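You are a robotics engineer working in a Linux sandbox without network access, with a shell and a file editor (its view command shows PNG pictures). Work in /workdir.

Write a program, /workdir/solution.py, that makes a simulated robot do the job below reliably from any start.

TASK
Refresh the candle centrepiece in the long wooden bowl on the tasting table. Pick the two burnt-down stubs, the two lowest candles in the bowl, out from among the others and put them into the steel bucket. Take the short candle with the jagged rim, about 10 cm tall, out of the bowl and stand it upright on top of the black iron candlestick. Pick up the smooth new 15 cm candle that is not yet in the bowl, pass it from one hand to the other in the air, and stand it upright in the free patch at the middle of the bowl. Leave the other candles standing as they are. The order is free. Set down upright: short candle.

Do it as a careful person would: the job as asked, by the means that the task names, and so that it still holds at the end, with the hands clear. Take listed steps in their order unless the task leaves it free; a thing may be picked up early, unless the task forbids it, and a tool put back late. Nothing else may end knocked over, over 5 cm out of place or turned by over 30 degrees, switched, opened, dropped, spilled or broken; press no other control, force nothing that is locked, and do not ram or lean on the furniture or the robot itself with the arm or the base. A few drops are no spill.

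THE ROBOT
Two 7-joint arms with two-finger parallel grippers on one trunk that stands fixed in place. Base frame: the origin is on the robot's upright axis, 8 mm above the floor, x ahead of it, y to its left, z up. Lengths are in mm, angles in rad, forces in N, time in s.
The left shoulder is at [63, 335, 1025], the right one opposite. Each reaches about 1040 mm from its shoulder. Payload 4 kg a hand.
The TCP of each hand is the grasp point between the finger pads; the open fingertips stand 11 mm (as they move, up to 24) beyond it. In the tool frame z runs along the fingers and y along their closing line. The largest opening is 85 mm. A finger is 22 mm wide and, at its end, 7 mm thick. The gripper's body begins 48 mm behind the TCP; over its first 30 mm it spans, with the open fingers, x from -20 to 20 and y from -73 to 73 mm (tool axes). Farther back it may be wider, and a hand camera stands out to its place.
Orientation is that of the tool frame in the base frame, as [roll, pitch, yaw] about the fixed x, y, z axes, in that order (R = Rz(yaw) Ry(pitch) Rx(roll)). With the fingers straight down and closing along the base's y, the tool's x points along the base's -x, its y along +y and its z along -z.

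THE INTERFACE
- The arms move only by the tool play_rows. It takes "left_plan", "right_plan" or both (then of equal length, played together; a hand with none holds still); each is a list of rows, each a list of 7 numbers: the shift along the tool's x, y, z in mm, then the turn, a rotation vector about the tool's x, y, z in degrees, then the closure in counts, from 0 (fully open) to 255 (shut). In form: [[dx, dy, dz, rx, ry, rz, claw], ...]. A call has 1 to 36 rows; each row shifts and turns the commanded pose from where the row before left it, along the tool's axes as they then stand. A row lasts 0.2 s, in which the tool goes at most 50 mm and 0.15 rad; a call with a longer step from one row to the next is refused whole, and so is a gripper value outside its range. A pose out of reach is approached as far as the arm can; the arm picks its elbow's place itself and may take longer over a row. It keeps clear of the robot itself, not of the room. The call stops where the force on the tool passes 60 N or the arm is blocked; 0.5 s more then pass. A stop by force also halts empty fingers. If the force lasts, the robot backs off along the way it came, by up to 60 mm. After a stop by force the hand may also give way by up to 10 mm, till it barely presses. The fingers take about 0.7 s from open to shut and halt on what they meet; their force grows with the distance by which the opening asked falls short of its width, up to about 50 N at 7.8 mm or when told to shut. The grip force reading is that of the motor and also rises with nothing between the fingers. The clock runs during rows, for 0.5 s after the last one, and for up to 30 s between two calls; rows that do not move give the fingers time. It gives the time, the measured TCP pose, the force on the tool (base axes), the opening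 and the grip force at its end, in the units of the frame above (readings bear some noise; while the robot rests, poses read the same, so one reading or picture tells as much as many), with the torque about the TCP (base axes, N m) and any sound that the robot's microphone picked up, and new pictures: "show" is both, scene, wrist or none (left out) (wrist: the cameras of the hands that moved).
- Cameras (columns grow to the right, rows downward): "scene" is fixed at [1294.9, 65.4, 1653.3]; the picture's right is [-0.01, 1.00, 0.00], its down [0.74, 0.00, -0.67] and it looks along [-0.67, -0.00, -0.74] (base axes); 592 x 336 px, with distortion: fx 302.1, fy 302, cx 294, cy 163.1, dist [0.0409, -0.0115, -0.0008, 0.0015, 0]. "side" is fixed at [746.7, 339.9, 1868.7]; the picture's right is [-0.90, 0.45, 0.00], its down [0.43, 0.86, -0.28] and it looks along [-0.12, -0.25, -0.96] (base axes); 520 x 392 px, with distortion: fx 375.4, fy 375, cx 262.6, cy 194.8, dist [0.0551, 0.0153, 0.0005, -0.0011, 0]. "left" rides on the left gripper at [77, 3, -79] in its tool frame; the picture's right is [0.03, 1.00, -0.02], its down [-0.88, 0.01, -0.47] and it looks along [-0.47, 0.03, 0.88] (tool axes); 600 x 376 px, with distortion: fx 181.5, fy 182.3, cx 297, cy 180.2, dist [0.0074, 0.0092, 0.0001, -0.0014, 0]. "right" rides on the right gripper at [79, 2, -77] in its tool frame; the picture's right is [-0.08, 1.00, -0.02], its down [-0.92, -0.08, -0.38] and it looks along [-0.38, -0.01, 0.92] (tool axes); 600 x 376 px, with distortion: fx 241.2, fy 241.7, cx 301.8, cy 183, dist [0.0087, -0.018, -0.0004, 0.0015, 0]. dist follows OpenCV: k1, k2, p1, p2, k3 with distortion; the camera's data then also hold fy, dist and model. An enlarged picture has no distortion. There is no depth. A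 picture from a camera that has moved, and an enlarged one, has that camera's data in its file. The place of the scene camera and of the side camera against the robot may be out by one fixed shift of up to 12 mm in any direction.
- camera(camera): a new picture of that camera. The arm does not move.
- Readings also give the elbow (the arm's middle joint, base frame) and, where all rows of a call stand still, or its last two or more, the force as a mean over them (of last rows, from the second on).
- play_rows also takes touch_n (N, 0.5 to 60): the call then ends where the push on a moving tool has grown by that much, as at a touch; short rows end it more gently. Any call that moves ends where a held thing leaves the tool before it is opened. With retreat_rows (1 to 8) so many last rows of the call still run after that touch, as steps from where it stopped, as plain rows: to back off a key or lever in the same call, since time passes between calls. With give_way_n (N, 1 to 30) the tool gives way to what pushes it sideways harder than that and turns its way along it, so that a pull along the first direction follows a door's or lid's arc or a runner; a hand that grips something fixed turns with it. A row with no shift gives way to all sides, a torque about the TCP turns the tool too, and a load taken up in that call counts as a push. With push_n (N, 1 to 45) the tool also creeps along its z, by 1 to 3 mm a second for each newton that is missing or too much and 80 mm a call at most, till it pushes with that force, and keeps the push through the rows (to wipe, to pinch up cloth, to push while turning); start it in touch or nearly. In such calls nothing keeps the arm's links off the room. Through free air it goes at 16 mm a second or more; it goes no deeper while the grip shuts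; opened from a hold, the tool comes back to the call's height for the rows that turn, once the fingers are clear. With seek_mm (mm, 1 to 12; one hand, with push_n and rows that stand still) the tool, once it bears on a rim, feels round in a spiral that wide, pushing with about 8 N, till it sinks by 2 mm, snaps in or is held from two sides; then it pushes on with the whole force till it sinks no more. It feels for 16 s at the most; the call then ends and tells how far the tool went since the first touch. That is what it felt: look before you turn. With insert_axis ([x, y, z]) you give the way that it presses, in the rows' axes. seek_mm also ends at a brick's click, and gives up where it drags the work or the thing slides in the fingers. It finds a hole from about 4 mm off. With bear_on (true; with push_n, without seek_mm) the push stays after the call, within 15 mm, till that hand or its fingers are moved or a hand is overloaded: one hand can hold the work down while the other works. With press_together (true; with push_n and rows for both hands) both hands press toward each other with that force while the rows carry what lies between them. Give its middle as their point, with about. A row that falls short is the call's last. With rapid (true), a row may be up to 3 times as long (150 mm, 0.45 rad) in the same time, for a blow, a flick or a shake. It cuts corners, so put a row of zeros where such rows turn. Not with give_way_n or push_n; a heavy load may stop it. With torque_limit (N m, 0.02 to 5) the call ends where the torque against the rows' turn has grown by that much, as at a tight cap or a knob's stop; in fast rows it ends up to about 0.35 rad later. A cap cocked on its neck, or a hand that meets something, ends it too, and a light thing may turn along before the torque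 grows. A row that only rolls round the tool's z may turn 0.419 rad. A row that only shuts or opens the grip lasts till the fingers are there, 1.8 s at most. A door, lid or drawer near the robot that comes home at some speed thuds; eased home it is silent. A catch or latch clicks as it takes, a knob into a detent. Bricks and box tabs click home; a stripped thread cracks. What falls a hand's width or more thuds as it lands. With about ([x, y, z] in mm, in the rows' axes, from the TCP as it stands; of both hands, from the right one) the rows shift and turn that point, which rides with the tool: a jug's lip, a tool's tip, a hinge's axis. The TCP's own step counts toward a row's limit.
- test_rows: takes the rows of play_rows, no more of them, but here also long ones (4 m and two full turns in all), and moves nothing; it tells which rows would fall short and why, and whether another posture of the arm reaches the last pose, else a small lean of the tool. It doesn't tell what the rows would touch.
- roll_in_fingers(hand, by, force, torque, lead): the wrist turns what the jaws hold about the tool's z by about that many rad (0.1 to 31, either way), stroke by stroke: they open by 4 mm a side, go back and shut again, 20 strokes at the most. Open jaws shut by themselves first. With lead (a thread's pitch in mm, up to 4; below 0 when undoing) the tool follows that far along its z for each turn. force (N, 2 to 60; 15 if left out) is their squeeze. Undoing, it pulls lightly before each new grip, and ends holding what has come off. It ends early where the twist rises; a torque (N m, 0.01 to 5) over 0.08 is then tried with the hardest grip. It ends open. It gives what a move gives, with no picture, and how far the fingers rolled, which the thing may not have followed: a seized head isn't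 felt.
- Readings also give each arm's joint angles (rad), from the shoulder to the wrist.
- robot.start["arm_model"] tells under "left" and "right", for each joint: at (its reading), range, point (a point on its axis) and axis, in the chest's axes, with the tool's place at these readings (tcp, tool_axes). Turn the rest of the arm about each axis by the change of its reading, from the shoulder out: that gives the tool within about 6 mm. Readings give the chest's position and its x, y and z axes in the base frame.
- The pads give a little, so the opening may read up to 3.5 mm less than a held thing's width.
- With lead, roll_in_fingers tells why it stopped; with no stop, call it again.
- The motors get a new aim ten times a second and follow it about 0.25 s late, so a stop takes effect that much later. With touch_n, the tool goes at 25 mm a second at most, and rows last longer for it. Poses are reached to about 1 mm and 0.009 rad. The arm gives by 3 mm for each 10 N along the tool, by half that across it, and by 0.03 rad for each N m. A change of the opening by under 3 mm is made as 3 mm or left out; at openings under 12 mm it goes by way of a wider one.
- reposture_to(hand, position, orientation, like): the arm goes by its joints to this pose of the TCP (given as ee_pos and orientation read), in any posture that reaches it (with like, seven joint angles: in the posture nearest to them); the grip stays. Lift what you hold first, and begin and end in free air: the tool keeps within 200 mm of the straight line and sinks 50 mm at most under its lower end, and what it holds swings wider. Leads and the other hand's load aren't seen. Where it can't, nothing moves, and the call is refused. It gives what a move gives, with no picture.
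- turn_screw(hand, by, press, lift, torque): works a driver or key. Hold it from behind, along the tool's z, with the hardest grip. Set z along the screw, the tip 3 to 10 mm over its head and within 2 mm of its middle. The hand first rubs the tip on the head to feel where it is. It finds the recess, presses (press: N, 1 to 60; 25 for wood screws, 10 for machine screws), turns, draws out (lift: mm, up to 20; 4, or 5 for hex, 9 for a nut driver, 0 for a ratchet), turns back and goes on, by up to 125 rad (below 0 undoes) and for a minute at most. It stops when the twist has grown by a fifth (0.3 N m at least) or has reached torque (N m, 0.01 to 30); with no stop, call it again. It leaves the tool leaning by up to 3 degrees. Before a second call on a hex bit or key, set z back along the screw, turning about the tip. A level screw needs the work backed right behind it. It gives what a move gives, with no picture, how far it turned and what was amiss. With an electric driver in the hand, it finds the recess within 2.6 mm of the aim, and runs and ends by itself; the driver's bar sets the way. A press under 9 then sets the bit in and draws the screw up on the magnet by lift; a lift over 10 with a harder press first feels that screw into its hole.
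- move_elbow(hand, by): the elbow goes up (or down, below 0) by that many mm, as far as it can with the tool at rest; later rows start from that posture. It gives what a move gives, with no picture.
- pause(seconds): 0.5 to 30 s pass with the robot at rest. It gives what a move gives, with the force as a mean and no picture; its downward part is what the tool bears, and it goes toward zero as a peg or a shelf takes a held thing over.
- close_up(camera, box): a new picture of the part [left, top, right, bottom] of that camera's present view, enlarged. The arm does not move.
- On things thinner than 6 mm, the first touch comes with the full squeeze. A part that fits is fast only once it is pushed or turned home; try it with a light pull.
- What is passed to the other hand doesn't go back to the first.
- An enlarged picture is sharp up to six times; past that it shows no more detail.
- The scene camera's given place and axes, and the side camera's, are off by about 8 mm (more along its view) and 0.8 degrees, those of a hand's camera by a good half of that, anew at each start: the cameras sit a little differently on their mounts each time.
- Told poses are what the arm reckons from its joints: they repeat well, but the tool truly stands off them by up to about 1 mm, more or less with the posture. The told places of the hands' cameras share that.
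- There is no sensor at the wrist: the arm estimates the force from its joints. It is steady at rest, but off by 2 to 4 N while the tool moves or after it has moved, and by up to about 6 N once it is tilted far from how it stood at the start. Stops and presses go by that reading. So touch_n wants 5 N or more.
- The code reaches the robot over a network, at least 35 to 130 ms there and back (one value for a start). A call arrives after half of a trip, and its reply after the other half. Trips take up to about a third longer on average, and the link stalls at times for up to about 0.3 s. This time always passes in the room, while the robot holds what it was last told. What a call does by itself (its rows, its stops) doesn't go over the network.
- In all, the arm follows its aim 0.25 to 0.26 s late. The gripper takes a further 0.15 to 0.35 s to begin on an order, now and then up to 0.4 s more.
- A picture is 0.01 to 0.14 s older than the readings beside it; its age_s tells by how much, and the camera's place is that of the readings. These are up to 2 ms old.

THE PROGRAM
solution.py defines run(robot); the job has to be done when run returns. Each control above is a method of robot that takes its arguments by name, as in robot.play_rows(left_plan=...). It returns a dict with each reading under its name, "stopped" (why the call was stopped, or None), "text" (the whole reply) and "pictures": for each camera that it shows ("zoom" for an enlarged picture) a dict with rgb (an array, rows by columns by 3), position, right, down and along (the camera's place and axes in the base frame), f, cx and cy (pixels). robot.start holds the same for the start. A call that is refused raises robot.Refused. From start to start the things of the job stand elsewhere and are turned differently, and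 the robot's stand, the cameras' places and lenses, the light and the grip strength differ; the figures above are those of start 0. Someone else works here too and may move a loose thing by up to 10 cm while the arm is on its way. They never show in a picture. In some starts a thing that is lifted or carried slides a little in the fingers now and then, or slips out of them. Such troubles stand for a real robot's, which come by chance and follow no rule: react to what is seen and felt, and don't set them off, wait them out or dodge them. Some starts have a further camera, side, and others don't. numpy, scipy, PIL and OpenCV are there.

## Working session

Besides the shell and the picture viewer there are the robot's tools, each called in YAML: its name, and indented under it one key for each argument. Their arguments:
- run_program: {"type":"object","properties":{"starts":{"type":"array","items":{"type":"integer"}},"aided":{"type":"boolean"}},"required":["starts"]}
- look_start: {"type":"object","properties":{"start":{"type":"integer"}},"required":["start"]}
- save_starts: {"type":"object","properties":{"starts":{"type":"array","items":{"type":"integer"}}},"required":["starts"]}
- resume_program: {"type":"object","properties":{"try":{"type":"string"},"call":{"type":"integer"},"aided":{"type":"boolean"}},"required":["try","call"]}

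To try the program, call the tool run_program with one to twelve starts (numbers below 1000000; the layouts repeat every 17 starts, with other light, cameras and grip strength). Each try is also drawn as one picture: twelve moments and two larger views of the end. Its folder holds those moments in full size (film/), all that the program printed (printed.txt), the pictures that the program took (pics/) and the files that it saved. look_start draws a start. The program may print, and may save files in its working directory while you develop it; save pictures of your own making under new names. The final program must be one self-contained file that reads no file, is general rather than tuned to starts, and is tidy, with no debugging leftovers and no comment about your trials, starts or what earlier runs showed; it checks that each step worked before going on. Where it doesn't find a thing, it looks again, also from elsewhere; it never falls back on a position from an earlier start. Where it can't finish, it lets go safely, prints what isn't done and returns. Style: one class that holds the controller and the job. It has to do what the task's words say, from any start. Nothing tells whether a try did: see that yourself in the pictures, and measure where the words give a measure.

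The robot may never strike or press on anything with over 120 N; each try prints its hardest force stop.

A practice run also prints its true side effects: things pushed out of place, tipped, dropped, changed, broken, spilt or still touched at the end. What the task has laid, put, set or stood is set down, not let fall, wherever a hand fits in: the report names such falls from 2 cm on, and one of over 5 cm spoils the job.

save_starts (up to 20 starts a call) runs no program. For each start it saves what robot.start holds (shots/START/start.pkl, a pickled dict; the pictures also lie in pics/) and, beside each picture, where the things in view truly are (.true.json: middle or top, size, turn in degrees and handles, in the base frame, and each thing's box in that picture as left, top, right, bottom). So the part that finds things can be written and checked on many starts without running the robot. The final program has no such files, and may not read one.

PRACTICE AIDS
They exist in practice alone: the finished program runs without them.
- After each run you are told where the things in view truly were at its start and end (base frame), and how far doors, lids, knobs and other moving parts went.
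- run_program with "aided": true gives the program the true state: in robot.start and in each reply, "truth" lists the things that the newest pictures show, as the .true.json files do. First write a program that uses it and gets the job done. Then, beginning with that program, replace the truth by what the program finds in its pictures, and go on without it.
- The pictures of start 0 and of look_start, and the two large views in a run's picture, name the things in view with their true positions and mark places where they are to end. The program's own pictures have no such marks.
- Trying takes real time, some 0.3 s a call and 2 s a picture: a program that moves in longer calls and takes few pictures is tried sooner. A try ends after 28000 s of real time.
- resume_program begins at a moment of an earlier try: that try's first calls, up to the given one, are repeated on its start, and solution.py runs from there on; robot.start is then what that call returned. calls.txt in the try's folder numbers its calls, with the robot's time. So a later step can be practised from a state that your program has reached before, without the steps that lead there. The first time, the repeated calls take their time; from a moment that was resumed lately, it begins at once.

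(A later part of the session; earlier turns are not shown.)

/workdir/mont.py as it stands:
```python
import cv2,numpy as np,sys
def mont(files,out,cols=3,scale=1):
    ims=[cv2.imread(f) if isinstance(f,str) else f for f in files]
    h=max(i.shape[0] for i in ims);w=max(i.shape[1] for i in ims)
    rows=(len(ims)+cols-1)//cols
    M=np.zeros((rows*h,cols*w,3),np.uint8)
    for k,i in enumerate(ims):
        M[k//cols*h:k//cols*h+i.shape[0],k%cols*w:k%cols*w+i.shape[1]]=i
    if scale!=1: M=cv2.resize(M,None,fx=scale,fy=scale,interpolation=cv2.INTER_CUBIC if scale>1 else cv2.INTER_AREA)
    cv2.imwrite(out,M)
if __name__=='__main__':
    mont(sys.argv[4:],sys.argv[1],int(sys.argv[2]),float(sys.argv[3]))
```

```bash
cd /workdir && ls && cat src/a_head.py && cat src/c_motion.py
```

```text
dump.py
e1.py
e2.py
e3.py
e4.py
lg.sh
lib.py
mont.py
pics
pk.py
runs
shots
solution.py
src
start0
t1.py
t2.py
t3.py
t4.py
v
xcore.py
"""Refresh the candle centrepiece on the tasting table.

Lengths are in mm and in the base frame. Tool angles are in degrees: yaw is where the fingers
point seen from above, pitch is how far they point below the level.
"""
import itertools

import cv2
import numpy as np
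from scipy import ndimage, optimize
from scipy.spatial.transform import Rotation

HANDS = ("left", "right")
SIDE = {"left": 1.0, "right": -1.0}
OTHER = {"left": "right", "right": "left"}
UP = np.array([0.0, 0.0, 1.0])

WIDE = 85.0           # largest opening of the fingers
STRETCH = 10.0        # the arm stays this far short of being straight
KNUCKLE_DEPTH = 38.0  # the TCP goes this deep into the bucket: the knuckles would jam below its rim
NEW_HEIGHT = 150.0    # height of the new candle, as the task gives it
ATTEMPTS = 5


def aim(yaw, pitch, roll=0.0):
    """Tool axes with the hand camera on top, then rolled about the fingers."""
    a, b = np.radians([yaw, pitch])
    z = np.array([np.cos(b) * np.cos(a), np.cos(b) * np.sin(a), -np.sin(b)])
    x = np.array([np.sin(b) * np.cos(a), np.sin(b) * np.sin(a), np.cos(b)])
    y = np.array([np.sin(a), -np.cos(a), 0.0])
    c, s = np.cos(np.radians(roll)), np.sin(np.radians(roll))
    return np.column_stack([c * x + s * y, c * y - s * x, z])


def at(xy, z):
    return np.array([xy[0], xy[1], z], float)


def norm(v):
    return np.linalg.norm(v, axis=-1)


def turn_between(a, b):
    """Rotation vector, in the axes a, that turns them into the axes b."""
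    return Rotation.from_matrix(a.T @ b).as_rotvec()


def hand_spheres(opening):
    """The gripper, its camera and the wrist as spheres (x, y, z, radius) in the tool frame."""
    half, shut = opening / 2, 1 - opening / WIDE
    out = 13 * np.sin(shut * np.pi / 2)
    front, rear = np.array([half + 25, out - 47]), np.array([62 - 6 * shut ** 2, 24 * shut - 95])
    finger = [(7, half + 3.5, out + z, 4) for z in (7, -3)]
    finger += [(5, half + 6.5, out + z, 6) for z in (-10, -22, -34)]
    finger += [(7, *(front + k * (rear - front)), 7) for k in np.linspace(0, 1, 5)]
    finger += [(8, 18, -62, 12), (4, 24, -88, 20)]
    parts = [(sx * x, sy * y, z, r) for x, y, z, r in finger for sx in (-1, 1) for sy in (-1, 1)]
    parts += [(0, 0, z, 39) for z in np.linspace(-120, -310, 9)]
    parts += [(82, 0, -102, 23), (-41, 0, -102, 17), (-41, 0, -120, 17)]
    parts += [(58, y, -158, 21) for y in (-28, 0, 28)]
    return np.array(parts, float)


class Centrepiece:
    """Controller and job.

    A thing is a dict that describes an upright cylinder: name, xy, radius, foot and top.
    A step that fails raises RuntimeError, and is tried again after a fresh look.
    """

    def __init__(self, robot):
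        self.robot = robot
        self.state = dict(robot.start)
        self.asked = {hand: WIDE for hand in HANDS}
        self.held = {hand: None for hand in HANDS}
        self.parked = set()
        self.things = []
        self.table = None
        self.bowl = None
        self.shoulder, self.links, self.mount = {}, {}, {}
        for hand in HANDS:
            model = robot.start["arm_model"][hand]
            joints = np.array(model["point"] + [model["tcp"]]) + robot.start["chest position"]
            self.shoulder[hand] = at(joints[0], joints[1][2])
            self.links[hand] = norm(np.diff(joints[1::2], axis=0))

    # ---- arm geometry ----

    def pose(self, hand):
        axes = Rotation.from_euler("xyz", self.state[f"{hand}_orientation"]).as_matrix()
        return np.array(self.state[f"{hand}_ee_pos"]), axes

    def bearing(self, hand, xy):
        dx, dy = xy[:2] - self.shoulder[hand][:2]
        return np.degrees(np.arctan2(dy, dx))

    def wrist(self, hand, p, axes):
        """The wrist as seen from the shoulder, for one pose or for many."""
        return p - self.links[hand][2] * axes[..., 2] - self.shoulder[hand]

    def slack(self, hand, p, axes):
        """How much farther the arm could reach."""
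        return self.links[hand][:2].sum() - STRETCH - norm(self.wrist(hand, p, axes))

    def drawn_in(self, hand, p, axes):
        """The point itself or, if that is too far, the nearest one in reach at its height."""
        wrist = self.wrist(hand, p, axes)
        reach = self.links[hand][:2].sum() - STRETCH
        level = np.sqrt(np.maximum(reach ** 2 - wrist[..., 2] ** 2, 1.0))
        excess = np.maximum(1 - level / norm(wrist[..., :2]), 0)
        return p - excess[..., None] * wrist * [1, 1, 0]

    def elbow(self, hand, wrist):
        """The raised elbow as seen from the shoulder."""
        upper, fore, _ = self.links[hand]
        span = norm(wrist)[..., None]
        along = wrist / span
        across = UP - along * along[..., 2:]
        ahead = np.minimum((upper ** 2 - fore ** 2 + span ** 2) / (2 * span), upper)
        return ahead * along + np.sqrt(upper ** 2 - ahead ** 2) * across / norm(across)[..., None]

    def posture(self, hand, p, axes):
        """Joint angles for a pose, with the elbow up and the wrist unwound."""
        wrist = self.wrist(hand, p, axes)
        elbow = self.elbow(hand, wrist)
        yaw = np.arctan2(wrist[1], wrist[0])
        ahead = np.array([np.cos(yaw), np.sin(yaw), 0])
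        upper, fore = (np.arctan2(v @ ahead, v[2]) for v in (elbow, wrist - elbow))
        rest = aim(np.degrees(yaw), np.degrees(fore) - 90).T @ axes
        twist = np.arctan(rest[1, 2] / (rest[0, 2] or 1e-9))
        rest = Rotation.from_rotvec(-twist * UP).as_matrix() @ rest
        bend, roll = np.arctan2(rest[0, 2], rest[2, 2]), np.arctan2(rest[1, 0], rest[1, 1])
        side = SIDE[hand]
        return [float(q) for q in (-side * yaw, upper, 0, fore - upper, side * twist, -bend, side * roll)]

    def ground(self, xy):
        """Height of what lies below: the table, the bowl with its rim, or the chair backs."""
        bowl = self.bowl
        beyond = (np.abs((xy - bowl["xy"]) @ bowl["axes"]) - bowl["half"]).max(axis=-1)
        rim = np.interp(beyond, [-5, 40, 90, 140], [bowl["sand"], bowl["sand"] + 40, bowl["sand"] + 40, self.table])
        chairs = np.interp(xy[..., 0], [350, 430], [self.table + 215, self.table])
        return np.maximum(rim, chairs)

    def clearance(self, hand, p, axes, opening, skip=None):
        """Free room round the hand and the arm, for each of many poses."""
        parts = hand_spheres(opening)
        wrist = self.wrist(hand, p, axes)
        elbow = self.elbow(hand, wrist)
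        arm = [wrist + k * (elbow - wrist) for k in np.linspace(0, 1, 9)] + [k * elbow for k in (0.6, 0.8)]
        centres = np.concatenate([p[:, None] + parts[:, :3] @ axes.transpose(0, 2, 1),
                                  self.shoulder[hand] + np.stack(arm, axis=1)], axis=1)
        radii = np.r_[parts[:, 3], np.linspace(48, 62, len(arm))]
        gap = centres[..., 2] - self.ground(centres[..., :2]) + 6
        for thing in self.things:
            if thing is not skip:
                beside = norm(centres[..., :2] - thing["xy"]) - thing["radius"]
                above = centres[..., 2] - thing["top"]
                outside = np.hypot(np.maximum(beside, 0), np.maximum(above, 0))
                gap = np.minimum(gap, outside + np.minimum(np.maximum(beside, above), 0))
        return (gap - radii).min(axis=1)

    # ---- moving ----

    def call(self, control, **arguments):
        reply = getattr(self.robot, control)(**arguments)
        self.state.update(reply)
        return reply

    def claw(self, hand):
        return int(round(255 * (1 - self.asked[hand] / WIDE)))

    def rows(self, hand, p, axes, step):
        """Rows along a straight line that start and end gently and stay in reach."""
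        p0, axes0 = self.pose(hand)
        turn = turn_between(axes0, axes)
        count = int(np.ceil(max(norm(p - p0) / step, norm(turn) / 0.11, 1)))
        pace = np.r_[0.2, 0.6, np.ones(count - 1), 0.6, 0.3, 0.1] if step > 8 else np.ones(count)
        rows, here, facing = [], p0, axes0
        for share in np.r_[np.cumsum(pace) / pace.sum(), 1.0]:
            turned = axes0 @ Rotation.from_rotvec(share * turn).as_matrix()
            there = p0 + share * (p - p0)
            if norm(turn) > 0.1 and share < 0.999:
                there = self.drawn_in(hand, there, turned)
            row = np.r_[facing.T @ (there - here), np.degrees(turn_between(facing, turned))]
            rows.append(row.tolist() + [self.claw(hand)])
            here, facing = there, turned
        return rows

    def move(self, hand, p, axes=None, step=36.0, touch=None):
        """Move in a straight line. Tells whether a touch of that many newtons ended the move."""
        axes = self.pose(hand)[1] if axes is None else axes
        rows = self.rows(hand, p, axes, step)
        options = {"touch_n": touch} if touch else {}
        self.parked.discard(hand)
        for first in range(0, len(rows), 36):
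            stopped = self.call("play_rows", **{f"{hand}_plan": rows[first:first + 36]}, **options)["stopped"]
            self.check_hold(hand, stopped)
            if stopped and touch:
                return True
            if stopped:
                raise RuntimeError(f"the {hand} arm was {stopped}")
        if norm(self.pose(hand)[0] - p) > 12:
            raise RuntimeError(f"the {hand} arm fell short of its aim")
        return False

    def swing(self, hand, p, axes):
        """Go through free air by the joints, into a fresh posture."""
        self.parked.discard(hand)
        stopped = self.call("reposture_to", hand=hand, position=p.tolist(), like=self.posture(hand, p, axes),
                            orientation=Rotation.from_matrix(axes).as_euler("xyz").tolist())["stopped"]
        self.check_hold(hand, stopped)
        if stopped:
            raise RuntimeError(f"the {hand} arm was {stopped}")

    def cruise(self, hand):
        """Height of the TCP at which the hand and its load pass over everything."""
        load = self.held[hand]
        hang = max(load["hang"], 50) if load else 50
        return max(thing["top"] for thing in self.things) + hang + 50

    def rise(self, hand):
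        p, axes = self.pose(hand)
        if self.things and p[2] < self.cruise(hand) - 15:
            self.move(hand, self.drawn_in(hand, at(p, self.cruise(hand)), axes), axes, step=28)

    def travel(self, hand, p, axes):
        """Rise, then go across to the point, or to above it if it lies low."""
        self.rise(hand)
        over = self.drawn_in(hand, at(p, max(p[2], self.cruise(hand))), axes)
        here, facing = self.pose(hand)
        whole = np.r_[facing.T @ (over - here), np.degrees(turn_between(facing, axes))].tolist()
        verdict = self.robot.test_rows(**{f"{hand}_plan": [whole + [self.claw(hand)]]})
        if "joint" in verdict.get(f"{hand} hand would fall short", "").replace("joint 4", ""):
            self.swing(hand, over, axes)
        else:
            self.move(hand, over, axes)

    def park(self, hand):
        """Take the arm out to its own side, high over the table."""
        if hand not in self.parked:
            self.rise(hand)
            p, axes = np.array([500, 640 * SIDE[hand], self.table + 540]), aim(35 * SIDE[hand], 50)
            try:
                self.swing(hand, p, axes)
            except self.robot.Refused:
                self.move(hand, p, axes)
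            self.parked.add(hand)

    def fingers(self, hand, opening):
        """Ask for an opening and give the one that results."""
        self.asked[hand] = min(opening, WIDE)
        self.call("play_rows", **{f"{hand}_plan": [[0.0] * 6 + [self.claw(hand)]] * 3})
        return self.state[f"{hand}_opening"]

    def grip(self, hand, thing, hang):
        """Shut the fingers on a candle whose foot is that far below the TCP."""
        width = self.fingers(hand, 0.0)
        if not 55 < width < WIDE - 1.5:
            self.fingers(hand, WIDE)
            raise RuntimeError(f"the {hand} hand missed the {thing['name']}")
        self.held[hand] = {"thing": thing, "hang": hang, "width": width}

    def release(self, hand, opening=WIDE):
        load, self.held[hand] = self.held[hand], None
        return self.fingers(hand, opening) > load["width"] + 1.5

    def check_hold(self, hand, stopped):
        load = self.held[hand]
        if load and self.state[f"{hand}_opening"] < load["width"] - 15:
            self.held[hand] = None
            raise RuntimeError(f"the {load['thing']['name']} slipped out of the {hand} hand")
```

```bash
cd /workdir && cat src/e_job.py && cat src/aided.py && cat lib.py && cat pk.py && cat lg.sh
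```

```text
    # ---- planning ----

    def stand_off(self, p, axes):
        """Where the hand waits and looks before it goes in to p."""
        return p - 72 * axes[..., 2] + 12 * UP

    def bucket_axes(self, hand):
        """The steepest tool axes with which this hand gets over the bucket, and their pitch."""
        bucket = self.bucket
        for pitch in (89, 85, 80, 75, 70, 65, 60):
            axes = aim(self.bearing(hand, bucket["xy"]), pitch)
            if self.slack(hand, at(bucket["xy"], bucket["top"] + 85), axes) >= 0:
                return axes, pitch
        return None, 0

    def hold_of(self, thing):
        """How a candle is taken: the height on its axis, how far that lies beyond the TCP, the
        pitches allowed and the best one, and for each hand that may do it, a handicap."""
        if thing is self.new:
            return thing["top"] - 24, 4, range(18, 51, 4), 46, {"left": 0}
        if thing is self.ragged:
            seat = at(self.stick["xy"], self.stick["top"] + 90)
            hands = {h: 0 for h in HANDS if self.slack(h, seat, aim(self.bearing(h, seat), 27)) > 0}
            return thing["foot"] + 60, 6, (18, 21, 24, 27), 24, hands
        steepest = {hand: self.bucket_axes(hand)[1] for hand in HANDS}
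        hands = {hand: 0.6 * (89 - pitch) for hand, pitch in steepest.items() if pitch}
        return thing["top"] - 20, 7, range(26, 67, 4), 58, hands

    def plan_grasp(self, thing, xy=None, yaw_step=4):
        """The grasp with the most room, of a candle where it stands or where it might stand."""
        xy = thing["xy"] if xy is None else xy
        height, lead, pitches, best_pitch, hands = self.hold_of(thing)
        best = {"score": -np.inf, "room": -np.inf}
        for hand, handicap in hands.items():
            ahead = self.bearing(hand, xy)
            angles = np.array(list(itertools.product(range(-40, 41, yaw_step), pitches)))
            axes = np.array([aim(ahead + yaw, pitch) for yaw, pitch in angles])
            p = at(xy, height) - lead * axes[..., 2]
            ok = self.slack(hand, p + 30 * UP, axes) >= 0
            ok &= self.slack(hand, p, axes) >= 0
            if not ok.any():
                continue
            angles, axes, p = angles[ok], axes[ok], p[ok]
            wait = self.stand_off(p, axes)
            way = (p, (p + wait) / 2, wait, self.drawn_in(hand, p + 100 * UP, axes))
            room = np.min([self.clearance(hand, q, axes, WIDE, thing) for q in way], axis=0)
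            score = (np.minimum(room, 16) + 0.25 * np.minimum(room, 40) - handicap
                     - 0.08 * np.abs(angles[:, 0]) - 0.12 * np.abs(angles[:, 1] - best_pitch))
            for failed in thing.get("failed_yaws", []):
                score -= 5 * (np.abs(ahead + angles[:, 0] - failed) < 12)
            k = np.argmax(score)
            if score[k] > best["score"]:
                best = {"score": score[k], "room": room[k], "hand": hand, "p": p[k], "axes": axes[k],
                        "yaw": ahead + angles[k, 0], "pitch": angles[k, 1], "lead": lead}
        return best

    def plan_slide(self, stub):
        """A place on the sand, in free line from the stub, where the open hand fits round it."""
        bowl, best, best_score = self.bowl, None, -np.inf
        others = [thing for thing in self.things if thing is not stub]
        for way, angle in itertools.product((45, 75, 105), np.radians(np.arange(80, 281, 12))):
            xy = stub["xy"] + way * np.array([np.cos(angle), np.sin(angle)])
            line = np.linspace(stub["xy"], xy, 8)[2:]
            gap = min(norm(line - other["xy"]).min() - other["radius"] for other in others) - stub["radius"]
            on_sand = np.all(np.abs((xy - bowl["xy"]) @ bowl["axes"]) < bowl["half"] - stub["radius"] - 20)
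            if gap > 8 and on_sand:
                score = self.plan_grasp(stub, xy, yaw_step=10)["score"] + 0.2 * min(gap, 25) - 0.02 * way
                if score > best_score:
                    best, best_score = xy, score
        if best is None:
            raise RuntimeError(f"there is no free place to slide the {stub['name']} to")
        return best

    def plan_hook(self, stub, goal):
        """Hand and tool axes for drawing the stub along by a shut fingertip in its hollow, and
        the TCP's offset from the middle of that hollow."""
        corners = np.array([(x, y, 24.0) for x in (-10, 10) for y in (-7, 7)])
        floor, best = stub["top"] - 16, {"score": -np.inf, "room": -np.inf}
        for hand in HANDS:
            ahead = self.bearing(hand, stub["xy"])
            angles = np.array(list(itertools.product(range(-39, 40, 3), range(18, 55, 3), (-65, -45, 45, 65))))
            axes = np.array([aim(ahead + yaw, pitch, roll) for yaw, pitch, roll in angles])
            tips = corners @ axes.transpose(0, 2, 1)
            lowest = tips[np.arange(len(tips)), tips[..., 2].argmin(axis=1)]
            left = np.cross(UP, axes[..., 2])
            left /= norm(left)[:, None]
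            offset = -13 * np.sign(angles[:, 2:]) * left - 4 * np.cross(left, UP) - lowest
            ok = self.slack(hand, at(stub["xy"], floor) + offset, axes) >= 0
            if not ok.any():
                continue
            angles, axes, offset = angles[ok], axes[ok], offset[ok]
            way = [at(xy, floor) + offset for xy in np.linspace(stub["xy"], goal, 4)]
            way.append(self.stand_off(way[0] + 25 * UP, axes))
            room = np.min([self.clearance(hand, p, axes, 0.0, stub) for p in way], axis=0)
            score = np.minimum(room, 16) + 0.25 * angles[:, 1] - 0.04 * np.abs(angles[:, 0])
            k = np.argmax(score)
            if score[k] > best["score"]:
                best = {"score": score[k], "room": room[k], "hand": hand, "axes": axes[k], "offset": offset[k]}
        if best["room"] < 2:
            raise RuntimeError(f"no hand gets at the {stub['name']}")
        return best["hand"], best["axes"], best["offset"]

    # ---- the job ----

    def close_in(self, hand, thing, p, axes):
        """Go to the stand-off of p and look at the thing. Gives p corrected by what is seen, or
        None if the thing stands so differently that the move has to be planned anew."""
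        expected, wait = thing["xy"], self.stand_off(p, axes)
        self.park(OTHER[hand])
        self.travel(hand, wait, axes)
        self.sight(hand, thing)
        if norm(thing["xy"] - expected) > 10:
            return None
        self.move(hand, wait + at(thing["xy"] - expected, 0), axes, step=24)
        self.sight(hand, thing)
        return p + at(thing["xy"] - expected, 0) if norm(thing["xy"] - expected) <= 10 else None

    def slide_clear(self, stub):
        """Draw a hemmed-in stub away from the tall candles."""
        goal = self.plan_slide(stub)
        hand, axes, offset = self.plan_hook(stub, goal)
        over = self.close_in(hand, stub, at(stub["xy"], stub["top"] + 10) + offset, axes)
        if over is not None:
            self.fingers(hand, 0.0)
            self.move(hand, over, axes, step=12)
            was = stub["xy"]
            self.sight(hand, stub)
            if norm(stub["xy"] - was) > 6:
                over = None
        if over is not None:
            self.move(hand, over - 32 * UP, axes, step=2.5, touch=7)
            self.move(hand, at(goal + offset[:2], self.pose(hand)[0][2] + 0.5), axes, step=6)
            self.move(hand, self.pose(hand)[0] + 45 * UP, axes, step=15)
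        self.rise(hand)
        self.fingers(hand, WIDE)
        self.sight(hand, stub, goal if over is not None else None)

    def pick(self, thing):
        """Take a standing candle and lift it. Gives the grasp that was used."""
        for _ in range(ATTEMPTS):
            grasp = self.plan_grasp(thing)
            if grasp["room"] < 9 and any(thing is stub for stub in self.stubs):
                self.slide_clear(thing)
                continue
            if grasp["room"] < 2:
                raise RuntimeError(f"no hand gets at the {thing['name']}")
            hand, axes = grasp["hand"], grasp["axes"]
            p = self.close_in(hand, thing, grasp["p"], axes)
            if p is None:
                continue
            wait = self.stand_off(p, axes)
            self.move(hand, wait + 0.15 * (p - wait), axes, step=6)
            if self.move(hand, p, axes, step=5, touch=7) and norm(self.pose(hand)[0] - p) > 5:
                thing.setdefault("failed_yaws", []).append(grasp["yaw"])
                self.move(hand, wait, axes, step=12)
                continue
            was = thing["xy"]
            self.sight(hand, thing)
            if norm(thing["xy"] - was) > 8:
                self.move(hand, wait, axes, step=12)
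                continue
            self.grip(hand, thing, self.pose(hand)[0][2] - thing["foot"])
            self.move(hand, self.drawn_in(hand, p + 70 * UP, axes), axes, step=14)
            self.check_load(hand)
            return grasp
        raise RuntimeError(f"the {thing['name']} could not be taken")

    def set_down(self, hand, foot, axes, lead):
        """Lower the held candle upright onto the point foot, let go and draw back."""
        load = self.held[hand]
        p = at(foot - lead * axes[:, 2], foot[2] + load["hang"])
        self.move(hand, self.drawn_in(hand, p + 70 * UP, axes), axes, step=24)
        self.move(hand, p + 28 * UP, axes, step=12)
        if not self.move(hand, p - 20 * UP, axes, step=2.5, touch=7):
            raise RuntimeError(f"the {load['thing']['name']} met nothing to stand on")
        self.release(hand)
        thing = load["thing"]
        lifted = foot[2] - thing["foot"]
        thing.update(xy=foot[:2], foot=foot[2], top=thing["top"] + lifted, mark=thing["mark"] + lifted)
        self.move(hand, self.pose(hand)[0] - 80 * axes[:, 2], axes, step=12)
        self.rise(hand)

    def discard(self, stub):
        hand = self.pick(stub)["hand"]
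        bucket = self.bucket
        self.hover_over(hand, bucket, 60)
        axes, _ = self.bucket_axes(hand)
        if axes is None:
            raise RuntimeError(f"the bucket is out of the {hand} hand's reach")
        mouth = at(bucket["xy"], bucket["top"])
        self.travel(hand, mouth, axes)
        self.move(hand, mouth - 85 * axes[:, 2], axes, step=24)
        self.sight(hand, bucket)
        mouth = at(bucket["xy"], bucket["top"])
        self.move(hand, mouth - 75 * axes[:, 2], axes, step=12)
        self.move(hand, mouth + KNUCKLE_DEPTH * axes[:, 2], axes, step=5, touch=6)
        self.release(hand, self.held[hand]["width"] + 5)
        self.move(hand, mouth + 15 * axes[:, 2], axes, step=6)
        self.fingers(hand, WIDE)
        self.move(hand, mouth - 85 * axes[:, 2], axes, step=15)
        self.hover_over(hand, bucket, 60)
        self.things = [thing for thing in self.things if thing is not stub]

    def hover_over(self, hand, thing, pitch):
        """Bring the hand to where its camera sees the thing past the fingers' load, and look."""
        axes = aim(self.bearing(hand, thing["xy"]), pitch)
        height = self.cruise(hand)
        gaze = aim(self.bearing(hand, thing["xy"]), pitch + 2)[:, 2]
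        lens = axes @ [80, 0, -78]
        p = at(thing["xy"], thing["top"]) + gaze * (height + lens[2] - thing["top"]) / gaze[2] - lens
        self.travel(hand, p, axes)
        self.sight(hand, thing)

    def mount_ragged(self):
        grasp = self.pick(self.ragged)
        hand, stick = grasp["hand"], self.stick
        axes = aim(self.bearing(hand, stick["xy"]), grasp["pitch"])
        aside = at(stick["xy"], stick["top"]) - 110 * SIDE[hand] * axes[:, 1] - 40 * axes[:, 2]
        self.travel(hand, aside, axes)
        self.sight(hand, stick)
        self.travel(hand, at(stick["xy"], stick["top"]), axes)
        self.check_load(hand)
        self.set_down(hand, at(stick["xy"], stick["top"]), axes, grasp["lead"])
        self.hover_over(hand, self.ragged, 45)

    def free_patch(self):
        """The point of the bowl's middle part that is farthest from the candles."""
        bowl = self.bowl
        line = bowl["xy"] + np.arange(-130, 131, 2)[:, None] * bowl["axes"][:, 1]
        gaps = [norm(line - thing["xy"]) - thing["radius"] for thing in self.things if thing is not self.new]
        return at(line[np.argmax(np.min(gaps, axis=0))], bowl["sand"])

    def renew(self):
        candle = self.new
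        grasp = self.pick(candle)
        giver = grasp["hand"]
        taker = OTHER[giver]
        offered, taking = aim(-60 * SIDE[giver], grasp["pitch"]), aim(60 * SIDE[giver], 16)
        self.travel(giver, np.array([620, np.clip(candle["xy"][1], -120, 120), self.cruise(giver)]), offered)
        p, _ = self.pose(giver)
        middle = at(p + grasp["lead"] * offered[:, 2], p[2] - self.held[giver]["hang"] + NEW_HEIGHT / 2)
        self.swing(taker, middle - 170 * taking[:, 2], taking)
        middle = self.sight_offered(taker, middle)
        self.move(taker, middle - 75 * taking[:, 2], taking, step=20)
        middle = self.sight_offered(taker, middle)
        if self.move(taker, middle - 3 * taking[:, 2], taking, step=5, touch=7):
            raise RuntimeError("the taking hand touched the candle")
        self.grip(taker, candle, NEW_HEIGHT / 2 + 1)
        self.release(giver)
        self.move(giver, self.drawn_in(giver, p - 100 * offered[:, 2], offered), offered, step=15)
        self.check_load(taker)
        self.park(giver)
        foot = self.free_patch()
        axes = aim(self.bearing(taker, foot), 16)
        self.travel(taker, foot, axes)
        self.set_down(taker, foot, axes, 3)
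        self.hover_over(taker, candle, 45)

    def run(self):
        self.survey()
        for stub in sorted(self.stubs, key=lambda stub: -self.plan_grasp(stub)["score"]):
            self.discard(stub)
        self.renew()
        self.mount_ragged()
        for hand in HANDS:
            self.park(hand)


import pickle, traceback
np.set_printoptions(precision=1, suppress=True, linewidth=200)
class Aided(Centrepiece):
    def call(s, control, **a):
        r = super().call(control, **a)
        if 'truth' in r: s.tr = r['truth']
        if control in ('play_rows', 'reposture_to'):
            h = a.get('hand') or ('left' if 'left_plan' in a else 'right')
            print(control[:4], h[0], r['t'], r[h+'_ee_pos'], 'o', r[h+'_opening'], 'F', r[h+'_contact_force'], 'q', np.round(r[h+'_joint angles'],1).tolist(), int(r[h+'_elbow'][2]), 'T' if 'touch_n' in a else '', ('STOP ' + r['stopped'][:150]) if r['stopped'] else '', [v for k, v in r.items() if 'sound' in k or 'heard' in k] or '')
        return r
    def shot(s, c, P=None, rad=None, tag=''):
        box = None
        if P is not None:
            p = s.robot.start['pictures'][c]
            o = np.array(p['position']); Rc = np.array([p['right'], p['down'], p['along']])
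            if c in HANDS:
                p0 = np.array(s.robot.start[c+'_ee_pos']); R0 = Rotation.from_euler('xyz', s.robot.start[c+'_orientation']).as_matrix(); p1, R1 = s.pose(c)
                o = p1+R1@R0.T@(o-p0); Rc = Rc@R0@R1.T
            q = Rc@(np.array(P)-o); u, v = p['cx']+p['f']*q[0]/q[2], p['cy']+p['f']*q[1]/q[2]; k = p['f']*rad/q[2]; H, W = p['rgb'].shape[:2]
            box = [int(max(0, u-k)), int(max(0, v-k)), int(min(W, u+k)), int(min(H, v+k))]
            if box[2]-box[0] < 20 or box[3]-box[1] < 20: return
        r = s.call('camera', camera=c) if box is None else s.call('close_up', camera=c, box=box)
        s.pics.append(dict(list(r['pictures'].values())[0], cam=c, tag=tag, zoom=box is not None, poses={h: s.pose(h) for h in HANDS}, truth=s.tr, opening={h: s.state[h+'_opening'] for h in HANDS}))
    def survey(s):
        s.tr = s.robot.start['truth']
        T = {t['name']: t for t in s.tr}
        def mk(t): return dict(name=t['name'], size=t['size'], xy=np.array(t['centre'][:2]), radius=t['size'][0]/2, foot=t['foot_top_z'][0], top=t['foot_top_z'][1], mark=0)
        s.stubs = [mk(t) for t in s.tr if t['name'] == 'candle stub']
        s.new, s.ragged, s.stick, s.bucket = (mk(T[n]) for n in ('new pillar candle', 'short ragged candle', 'iron candlestick', 'steel spittoon'))
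        m = np.array(T["dough bowl's middle"]['top']); a = np.radians(T["dough bowl's middle"]['yaw']-180)
        ax = np.array([[np.cos(a), -np.sin(a)], [np.sin(a), np.cos(a)]])
        s.bowl = dict(xy=m[:2]-40*ax[:, 1], axes=ax, half=np.array([115, 465]), sand=m[2]); s.table = s.new['foot']
        s.things = s.stubs+[s.new, s.ragged, s.stick, s.bucket]+[dict(name='other', xy=m[:2]+ax@[u, v], radius=50, foot=m[2], top=m[2]+h) for u, v, h in ((-36, 150, 160), (86, 142, 186), (53, -119, 188), (-4, -186, 126))]
        for h in HANDS: s.swing(h, np.array([600, 230*SIDE[h], 1260.]), aim(0, 52))
        cl = at(m[:2]+ax@[0, 280], m[2]+80)
        def shots(h, tag):
            s.shot(h, tag=tag); s.shot(h, cl, 130, tag+'c'); s.shot(h, at(m[:2]+ax@[0, -60], m[2]+130), 130, tag+'m')
        for h in HANDS:
            shots(h, 's1'); p, R = s.pose(h); s.shot(h, p, 45, 'fingers')
        for h in HANDS: s.move(h, np.array([470, cl[1]*.7+170*SIDE[h], 1240.]), aim(0, 58)); s.shot(h, tag='s0')
        for h in HANDS:
            R = aim(-12*SIDE[h], 45); s.move(h, s.drawn_in(h, np.array([830, cl[1]*.8-20+170*SIDE[h], 1150.]), R), R); shots(h, 's2'); p, R = s.pose(h); s.shot(h, p, 45, 'fingers')
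    def sight(s, hand, thing, guess=None):
        s.shot(hand, tag='sight '+thing['name'])
        s.shot(hand, at(thing['xy'] if guess is None else guess, thing['top']-10), thing['radius']+25, 'sight '+thing['name'])
        for t in s.tr:
            if t['name'] == thing['name'] and t['size'] == thing['size']:
                d = np.array(t['centre'][:2])-thing['xy']; thing['xy'] = np.array(t['centre'][:2])
                print('SIGHT', t['name'], t['centre'], t['tilt'], 'MOVED' if norm(d) > 5 else '', d)
    def sight_offered(s, hand, middle):
        s.shot(hand, tag='offered')
        t = [t for t in s.tr if t['name'] == 'new pillar candle'][0]; print('OFFER', np.array(t['centre'])-middle, t['tilt'])
        return np.array(t['centre'])
    def check_load(s, hand):
        s.shot(hand, tag='load'); th = s.held[hand]['thing']; p, R = s.pose(hand)
        for t in s.tr:
            if t['name'] == th['name'] and t['size'] == th['size']: print('LOAD', t['name'], np.array(t['centre'])-p, t['tilt'], s.held[hand]['width'])
    def plan_grasp(s, thing, xy=None, **k):
        g = super().plan_grasp(thing, xy, **k)
        if xy is None: print('PLAN', thing['name'], {k: (round(float(v), 1) if k != 'hand' else v) for k, v in g.items() if k not in ('p', 'axes')})
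        return g
    def plan_hook(s, stub, goal):
        r = super().plan_hook(stub, goal); print('HOOK', r[0], goal-stub['xy'], np.degrees(np.arctan2(r[1][1, 2], r[1][0, 2])), np.degrees(np.arcsin(-r[1][2, 2])), r[2]); return r
def run(robot):
    j = Aided(robot); j.pics = []
    try: j.run(); print('DONE')
    except Exception: print('FAIL', traceback.format_exc()[-300:]); j.shot('side'); j.shot('left'); j.shot('right')
    pickle.dump(j.pics, open('pics.pkl', 'wb')); pickle.dump(robot.start, open('start.pkl', 'wb'))
    print(' '*1500)
import numpy as np,cv2,pickle,json,glob
def load(s): return pickle.load(open(f'/workdir/shots/{s}/start.pkl','rb'))
def truth(s):
    th={}
    for f in glob.glob(f'/workdir/shots/{s}/pics/*.true.json'):
        for t in json.load(open(f))['things']:
            th[(t['name'],tuple(t.get('centre',t.get('top'))))]=t
    out={}
    for (n,c),t in th.items():
        k={'candle stub':'stubA' if t['size'][-1]>56 else 'stubB',"dough bowl's middle":'mid','iron candlestick':'stick','new pillar candle':'new','short ragged candle':'rag','steel spittoon':'bucket'}[n]
        t['c']=np.array(c);out[k]=t
    return out
class Cam:
    def __init__(s,p):
        s.rgb=p.get('rgb');s.o=np.array(p['position'],float);s.R=np.array([p['right'],p['down'],p['along']],float)
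        s.K=np.array([[p['f'],0,p['cx']],[0,p.get('fy',p['f']),p['cy']],[0,0,1.]]);s.d=np.array(p.get('dist',np.zeros(5)),float)
    def proj(s,P):
        P=np.asarray(P,float);q=(P.reshape(-1,3)-s.o)@s.R.T
        return cv2.projectPoints(q,np.zeros(3),np.zeros(3),s.K,s.d)[0].reshape(P.shape[:-1]+(2,))
    def ray(s,uv):
        uv=np.asarray(uv,float);n=cv2.undistortPoints(uv.reshape(-1,1,2),s.K,s.d).reshape(-1,2)
        d=np.c_[n,np.ones(len(n))]@s.R;d/=np.linalg.norm(d,axis=1)[:,None];return d.reshape(uv.shape[:-1]+(3,))
    def onz(s,uv,z):
        d=s.ray(uv);return s.o+d*((z-s.o[2])/d[...,2:3])
def tri(obs):
    A=np.zeros((3,3));b=np.zeros(3)
    for c,uv in obs:
        d=c.ray(uv);M=np.eye(3)-np.outer(d,d);A+=M;b+=M@c.o
    P=np.linalg.solve(A,b);return P,[np.linalg.norm(c.proj(P)-uv) for c,uv in obs]
import pickle,sys
from mont import mont
P=pickle.load(open(sys.argv[1]+'/pics.pkl','rb'))
idx=eval(sys.argv[2]) if len(sys.argv)>2 else range(len(P))
print(len(P))
mont([P[i]['rgb'][...,::-1] for i in idx],'v/a.png',int(sys.argv[3]) if len(sys.argv)>3 else 3,float(sys.argv[4]) if len(sys.argv)>4 else 1)
for d in "$@"; do echo "== $d"; grep -E "^[A-Z]|STOP" $d/printed.txt | grep -v "SIGHT.* [01]  \[" | grep -v ^PLAN | sed -e 's/ q \[[^]]*\] [0-9]* / /;s/stopped in row//;s/(.* hand): the force on the tool changed.*//' -e "s/, /,/g;s/'//g;s/\.0\b//g;s/  */ /g" | cut -c1-150; done
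```

```bash
cd /workdir && ls runs/009_start8 && tail -12 runs/009_start8/printed.txt | cut -c1-400 && tail -12 runs/009_start8/calls.txt | cut -c1-900
```

```text
calls.txt
film
film.png
pics
pics.pkl
printed.txt
solution.py
start.pkl
play l 216.8 [585.6, 127.8, 1240.7] o 85.3 F [-0.4, -0.2, -1.3] q [0.1, 0.3, 0.1, 1.2, -0.7, 1.3, 1.1] 1431   
LOAD new pillar candle [ 1.7  3.7 -1.5] 1 73.1
repo l 221.0 [500.1, 640.3, 1298.2] o 85.3 F [1.4, 0.5, 0.4] q [-0.5, 0.1, 0.1, 1.2, -0.0, 1.2, 0.0] 1444   
play r 225.5 [958.3, 56.7, 879.6] o 73.1 F [2.9, 1.3, 0.8] q [0.2, 1.4, -0.8, 0.5, 1.3, 0.4, -0.6] 1094  STOP stopped in row 15 (right hand): the arm was blocked; the commanded pose is now the measured one 
FAIL , in travel
    self.move(hand, over, axes)
    ~~~~~~~~~^^^^^^^^^^^^^^^^^^
  File "solution.py", line 201, in move
    raise RuntimeError(f"the {hand} arm was {stopped}")
RuntimeError: the right arm was stopped in row 15 (right hand): the arm was blocked; the commanded pose is now the measured one

                                                                                                                                                                                                                                                                                                                                                                                                                
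134 206.4 s camera
135 210.3 s play_rows
136 212.1 s play_rows
137 213.8 s play_rows
138 216.8 s play_rows
139 217.0 s camera
140 221.0 s reposture_to
141 221.1 s test_rows
142 225.5 s play_rows
143 225.6 s camera
144 225.8 s camera
145 225.9 s camera
```

```bash
cd /workdir && for s in 9 16; do tail -14 runs/009_start$s/printed.txt | cut -c1-400 ; tail -7 runs/009_start$s/calls.txt | cut -c1-600; done
```

```text
play l 178.7 [551.5, -466.0, 926.5] o 85.0 F [0.4, 3.0, -2.1] q [0.7, 1.3, -0.9, 1.0, 2.3, 0.4, -1.6] 1147   
SIGHT new pillar candle [589.0, -525.0, 836.0] 0  [0. 0.]
play l 180.0 [557.0, -473.5, 922.7] o 85.0 F [1.5, 2.4, -1.2] q [0.7, 1.3, -0.8, 0.9, 2.3, 0.4, -1.6] 1142   
play l 183.5 [587.5, -521.9, 888.3] o 85.0 F [1.7, -0.1, -0.8] q [0.9, 1.5, -0.8, 0.4, 1.6, 0.3, -0.8] 1067 T  
SIGHT new pillar candle [589.0, -525.0, 836.0] 0  [0. 0.]
play l 185.4 [587.4, -521.5, 887.2] o 73.5 F [1.1, 0.8, -0.8] q [0.9, 1.5, -0.8, 0.4, 1.6, 0.3, -0.8] 1065   
play l 188.7 [583.3, -517.3, 889.5] o 73.5 F [-0.1, 1.8, -2.1] q [0.9, 1.5, -0.9, 0.4, 1.5, 0.3, -0.6] 1073  STOP stopped in row 11 (left hand): the arm was blocked; the commanded pose is now the measured one 
FAIL 4)
    ~~~~~~~~~^^^^^^^^^^^^^^^^^^^^^^^^^^^^^^^^^^^^^^^^^^^^^^^^^^^^^^^^^^^^^
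  File "solution.py", line 201, in move
    raise RuntimeError(f"the {hand} arm was {stopped}")
RuntimeError: the left arm was stopped in row 11 (left hand): the arm was blocked; the commanded pose is now the measured one

                                                                                                                                                                                                                                                                                                                                                                                                                
124 183.6 s camera
125 183.6 s close_up
126 185.4 s play_rows
127 188.7 s play_rows
128 188.7 s camera
129 188.8 s camera
130 188.8 s camera
play l 173.3 [572.1, -367.3, 954.8] o 85.0 F [1.5, 0.4, 0.4] q [0.7, 1.1, -0.7, 0.9, 0.9, 0.7, -0.5] 1232   
SIGHT new pillar candle [604.0, -409.0, 837.0] 0  [0. 0.]
play l 174.8 [576.8, -372.0, 945.9] o 85.0 F [0.8, 0.6, -0.3] q [0.7, 1.1, -0.7, 0.8, 0.9, 0.7, -0.4] 1223   
play l 178.5 [602.3, -407.7, 890.2] o 85.0 F [2.4, 2.3, 0.1] q [0.8, 1.3, -0.7, 0.6, 0.9, 0.7, -0.3] 1151 T  
SIGHT new pillar candle [604.0, -409.0, 837.0] 0  [0. 0.]
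play l 180.4 [603.5, -407.5, 891.9] o 73.5 F [5.1, 0.4, 2.4] q [0.8, 1.3, -0.7, 0.6, 0.9, 0.7, -0.3] 1153   
play l 183.4 [597.9, -403.0, 893.8] o 73.5 F [1.2, 1.1, -4.2] q [0.8, 1.3, -0.7, 0.4, 0.8, 0.8, -0.2] 1142  STOP stopped in row 10 (left hand): the arm was blocked; the commanded pose is now the measured one 
FAIL 4)
    ~~~~~~~~~^^^^^^^^^^^^^^^^^^^^^^^^^^^^^^^^^^^^^^^^^^^^^^^^^^^^^^^^^^^^^
  File "solution.py", line 201, in move
    raise RuntimeError(f"the {hand} arm was {stopped}")
RuntimeError: the left arm was stopped in row 10 (left hand): the arm was blocked; the commanded pose is now the measured one

                                                                                                                                                                                                                                                                                                                                                                                                                
124 178.5 s camera
125 178.6 s close_up
126 180.4 s play_rows
127 183.4 s play_rows
128 183.5 s camera
129 183.5 s camera
130 183.6 s camera
```

```bash
cd /workdir && cat src/a_head.py src/c_motion.py > solution.py && cat >> solution.py <<'EOF'

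np.set_printoptions(precision=2, suppress=True, linewidth=200)
def run(robot):
    st = robot.start
    print([k for k in st])
    def show(r, h='left'):
        R = Rotation.from_euler('xyz', r[h+'_orientation']).as_matrix()
        print(r['t'], r[h+'_ee_pos'], 'pitch', round(np.degrees(np.arcsin(-R[2,2])),1), 'F', r[h+'_contact_force'], 'q', r[h+'_joint angles'], r[h+'_elbow'], r.get('stopped'))
        return R
    R = show(st); show(st, 'right')
    d = R.T@np.array([0,0,10.])
    print(robot.test_rows(left_plan=[d.tolist()+[0,0,0,255]]*6)['text'])
    for i in range(6):
        r = robot.play_rows(left_plan=[d.tolist()+[0,0,0,255],[0]*6+[255]]); R = show(r); d = R.T@np.array([0,0,10.])
    print(r['text'])
    robot.camera(camera='side'); robot.camera(camera='scene')
EOF
```

```text
(no output)
```

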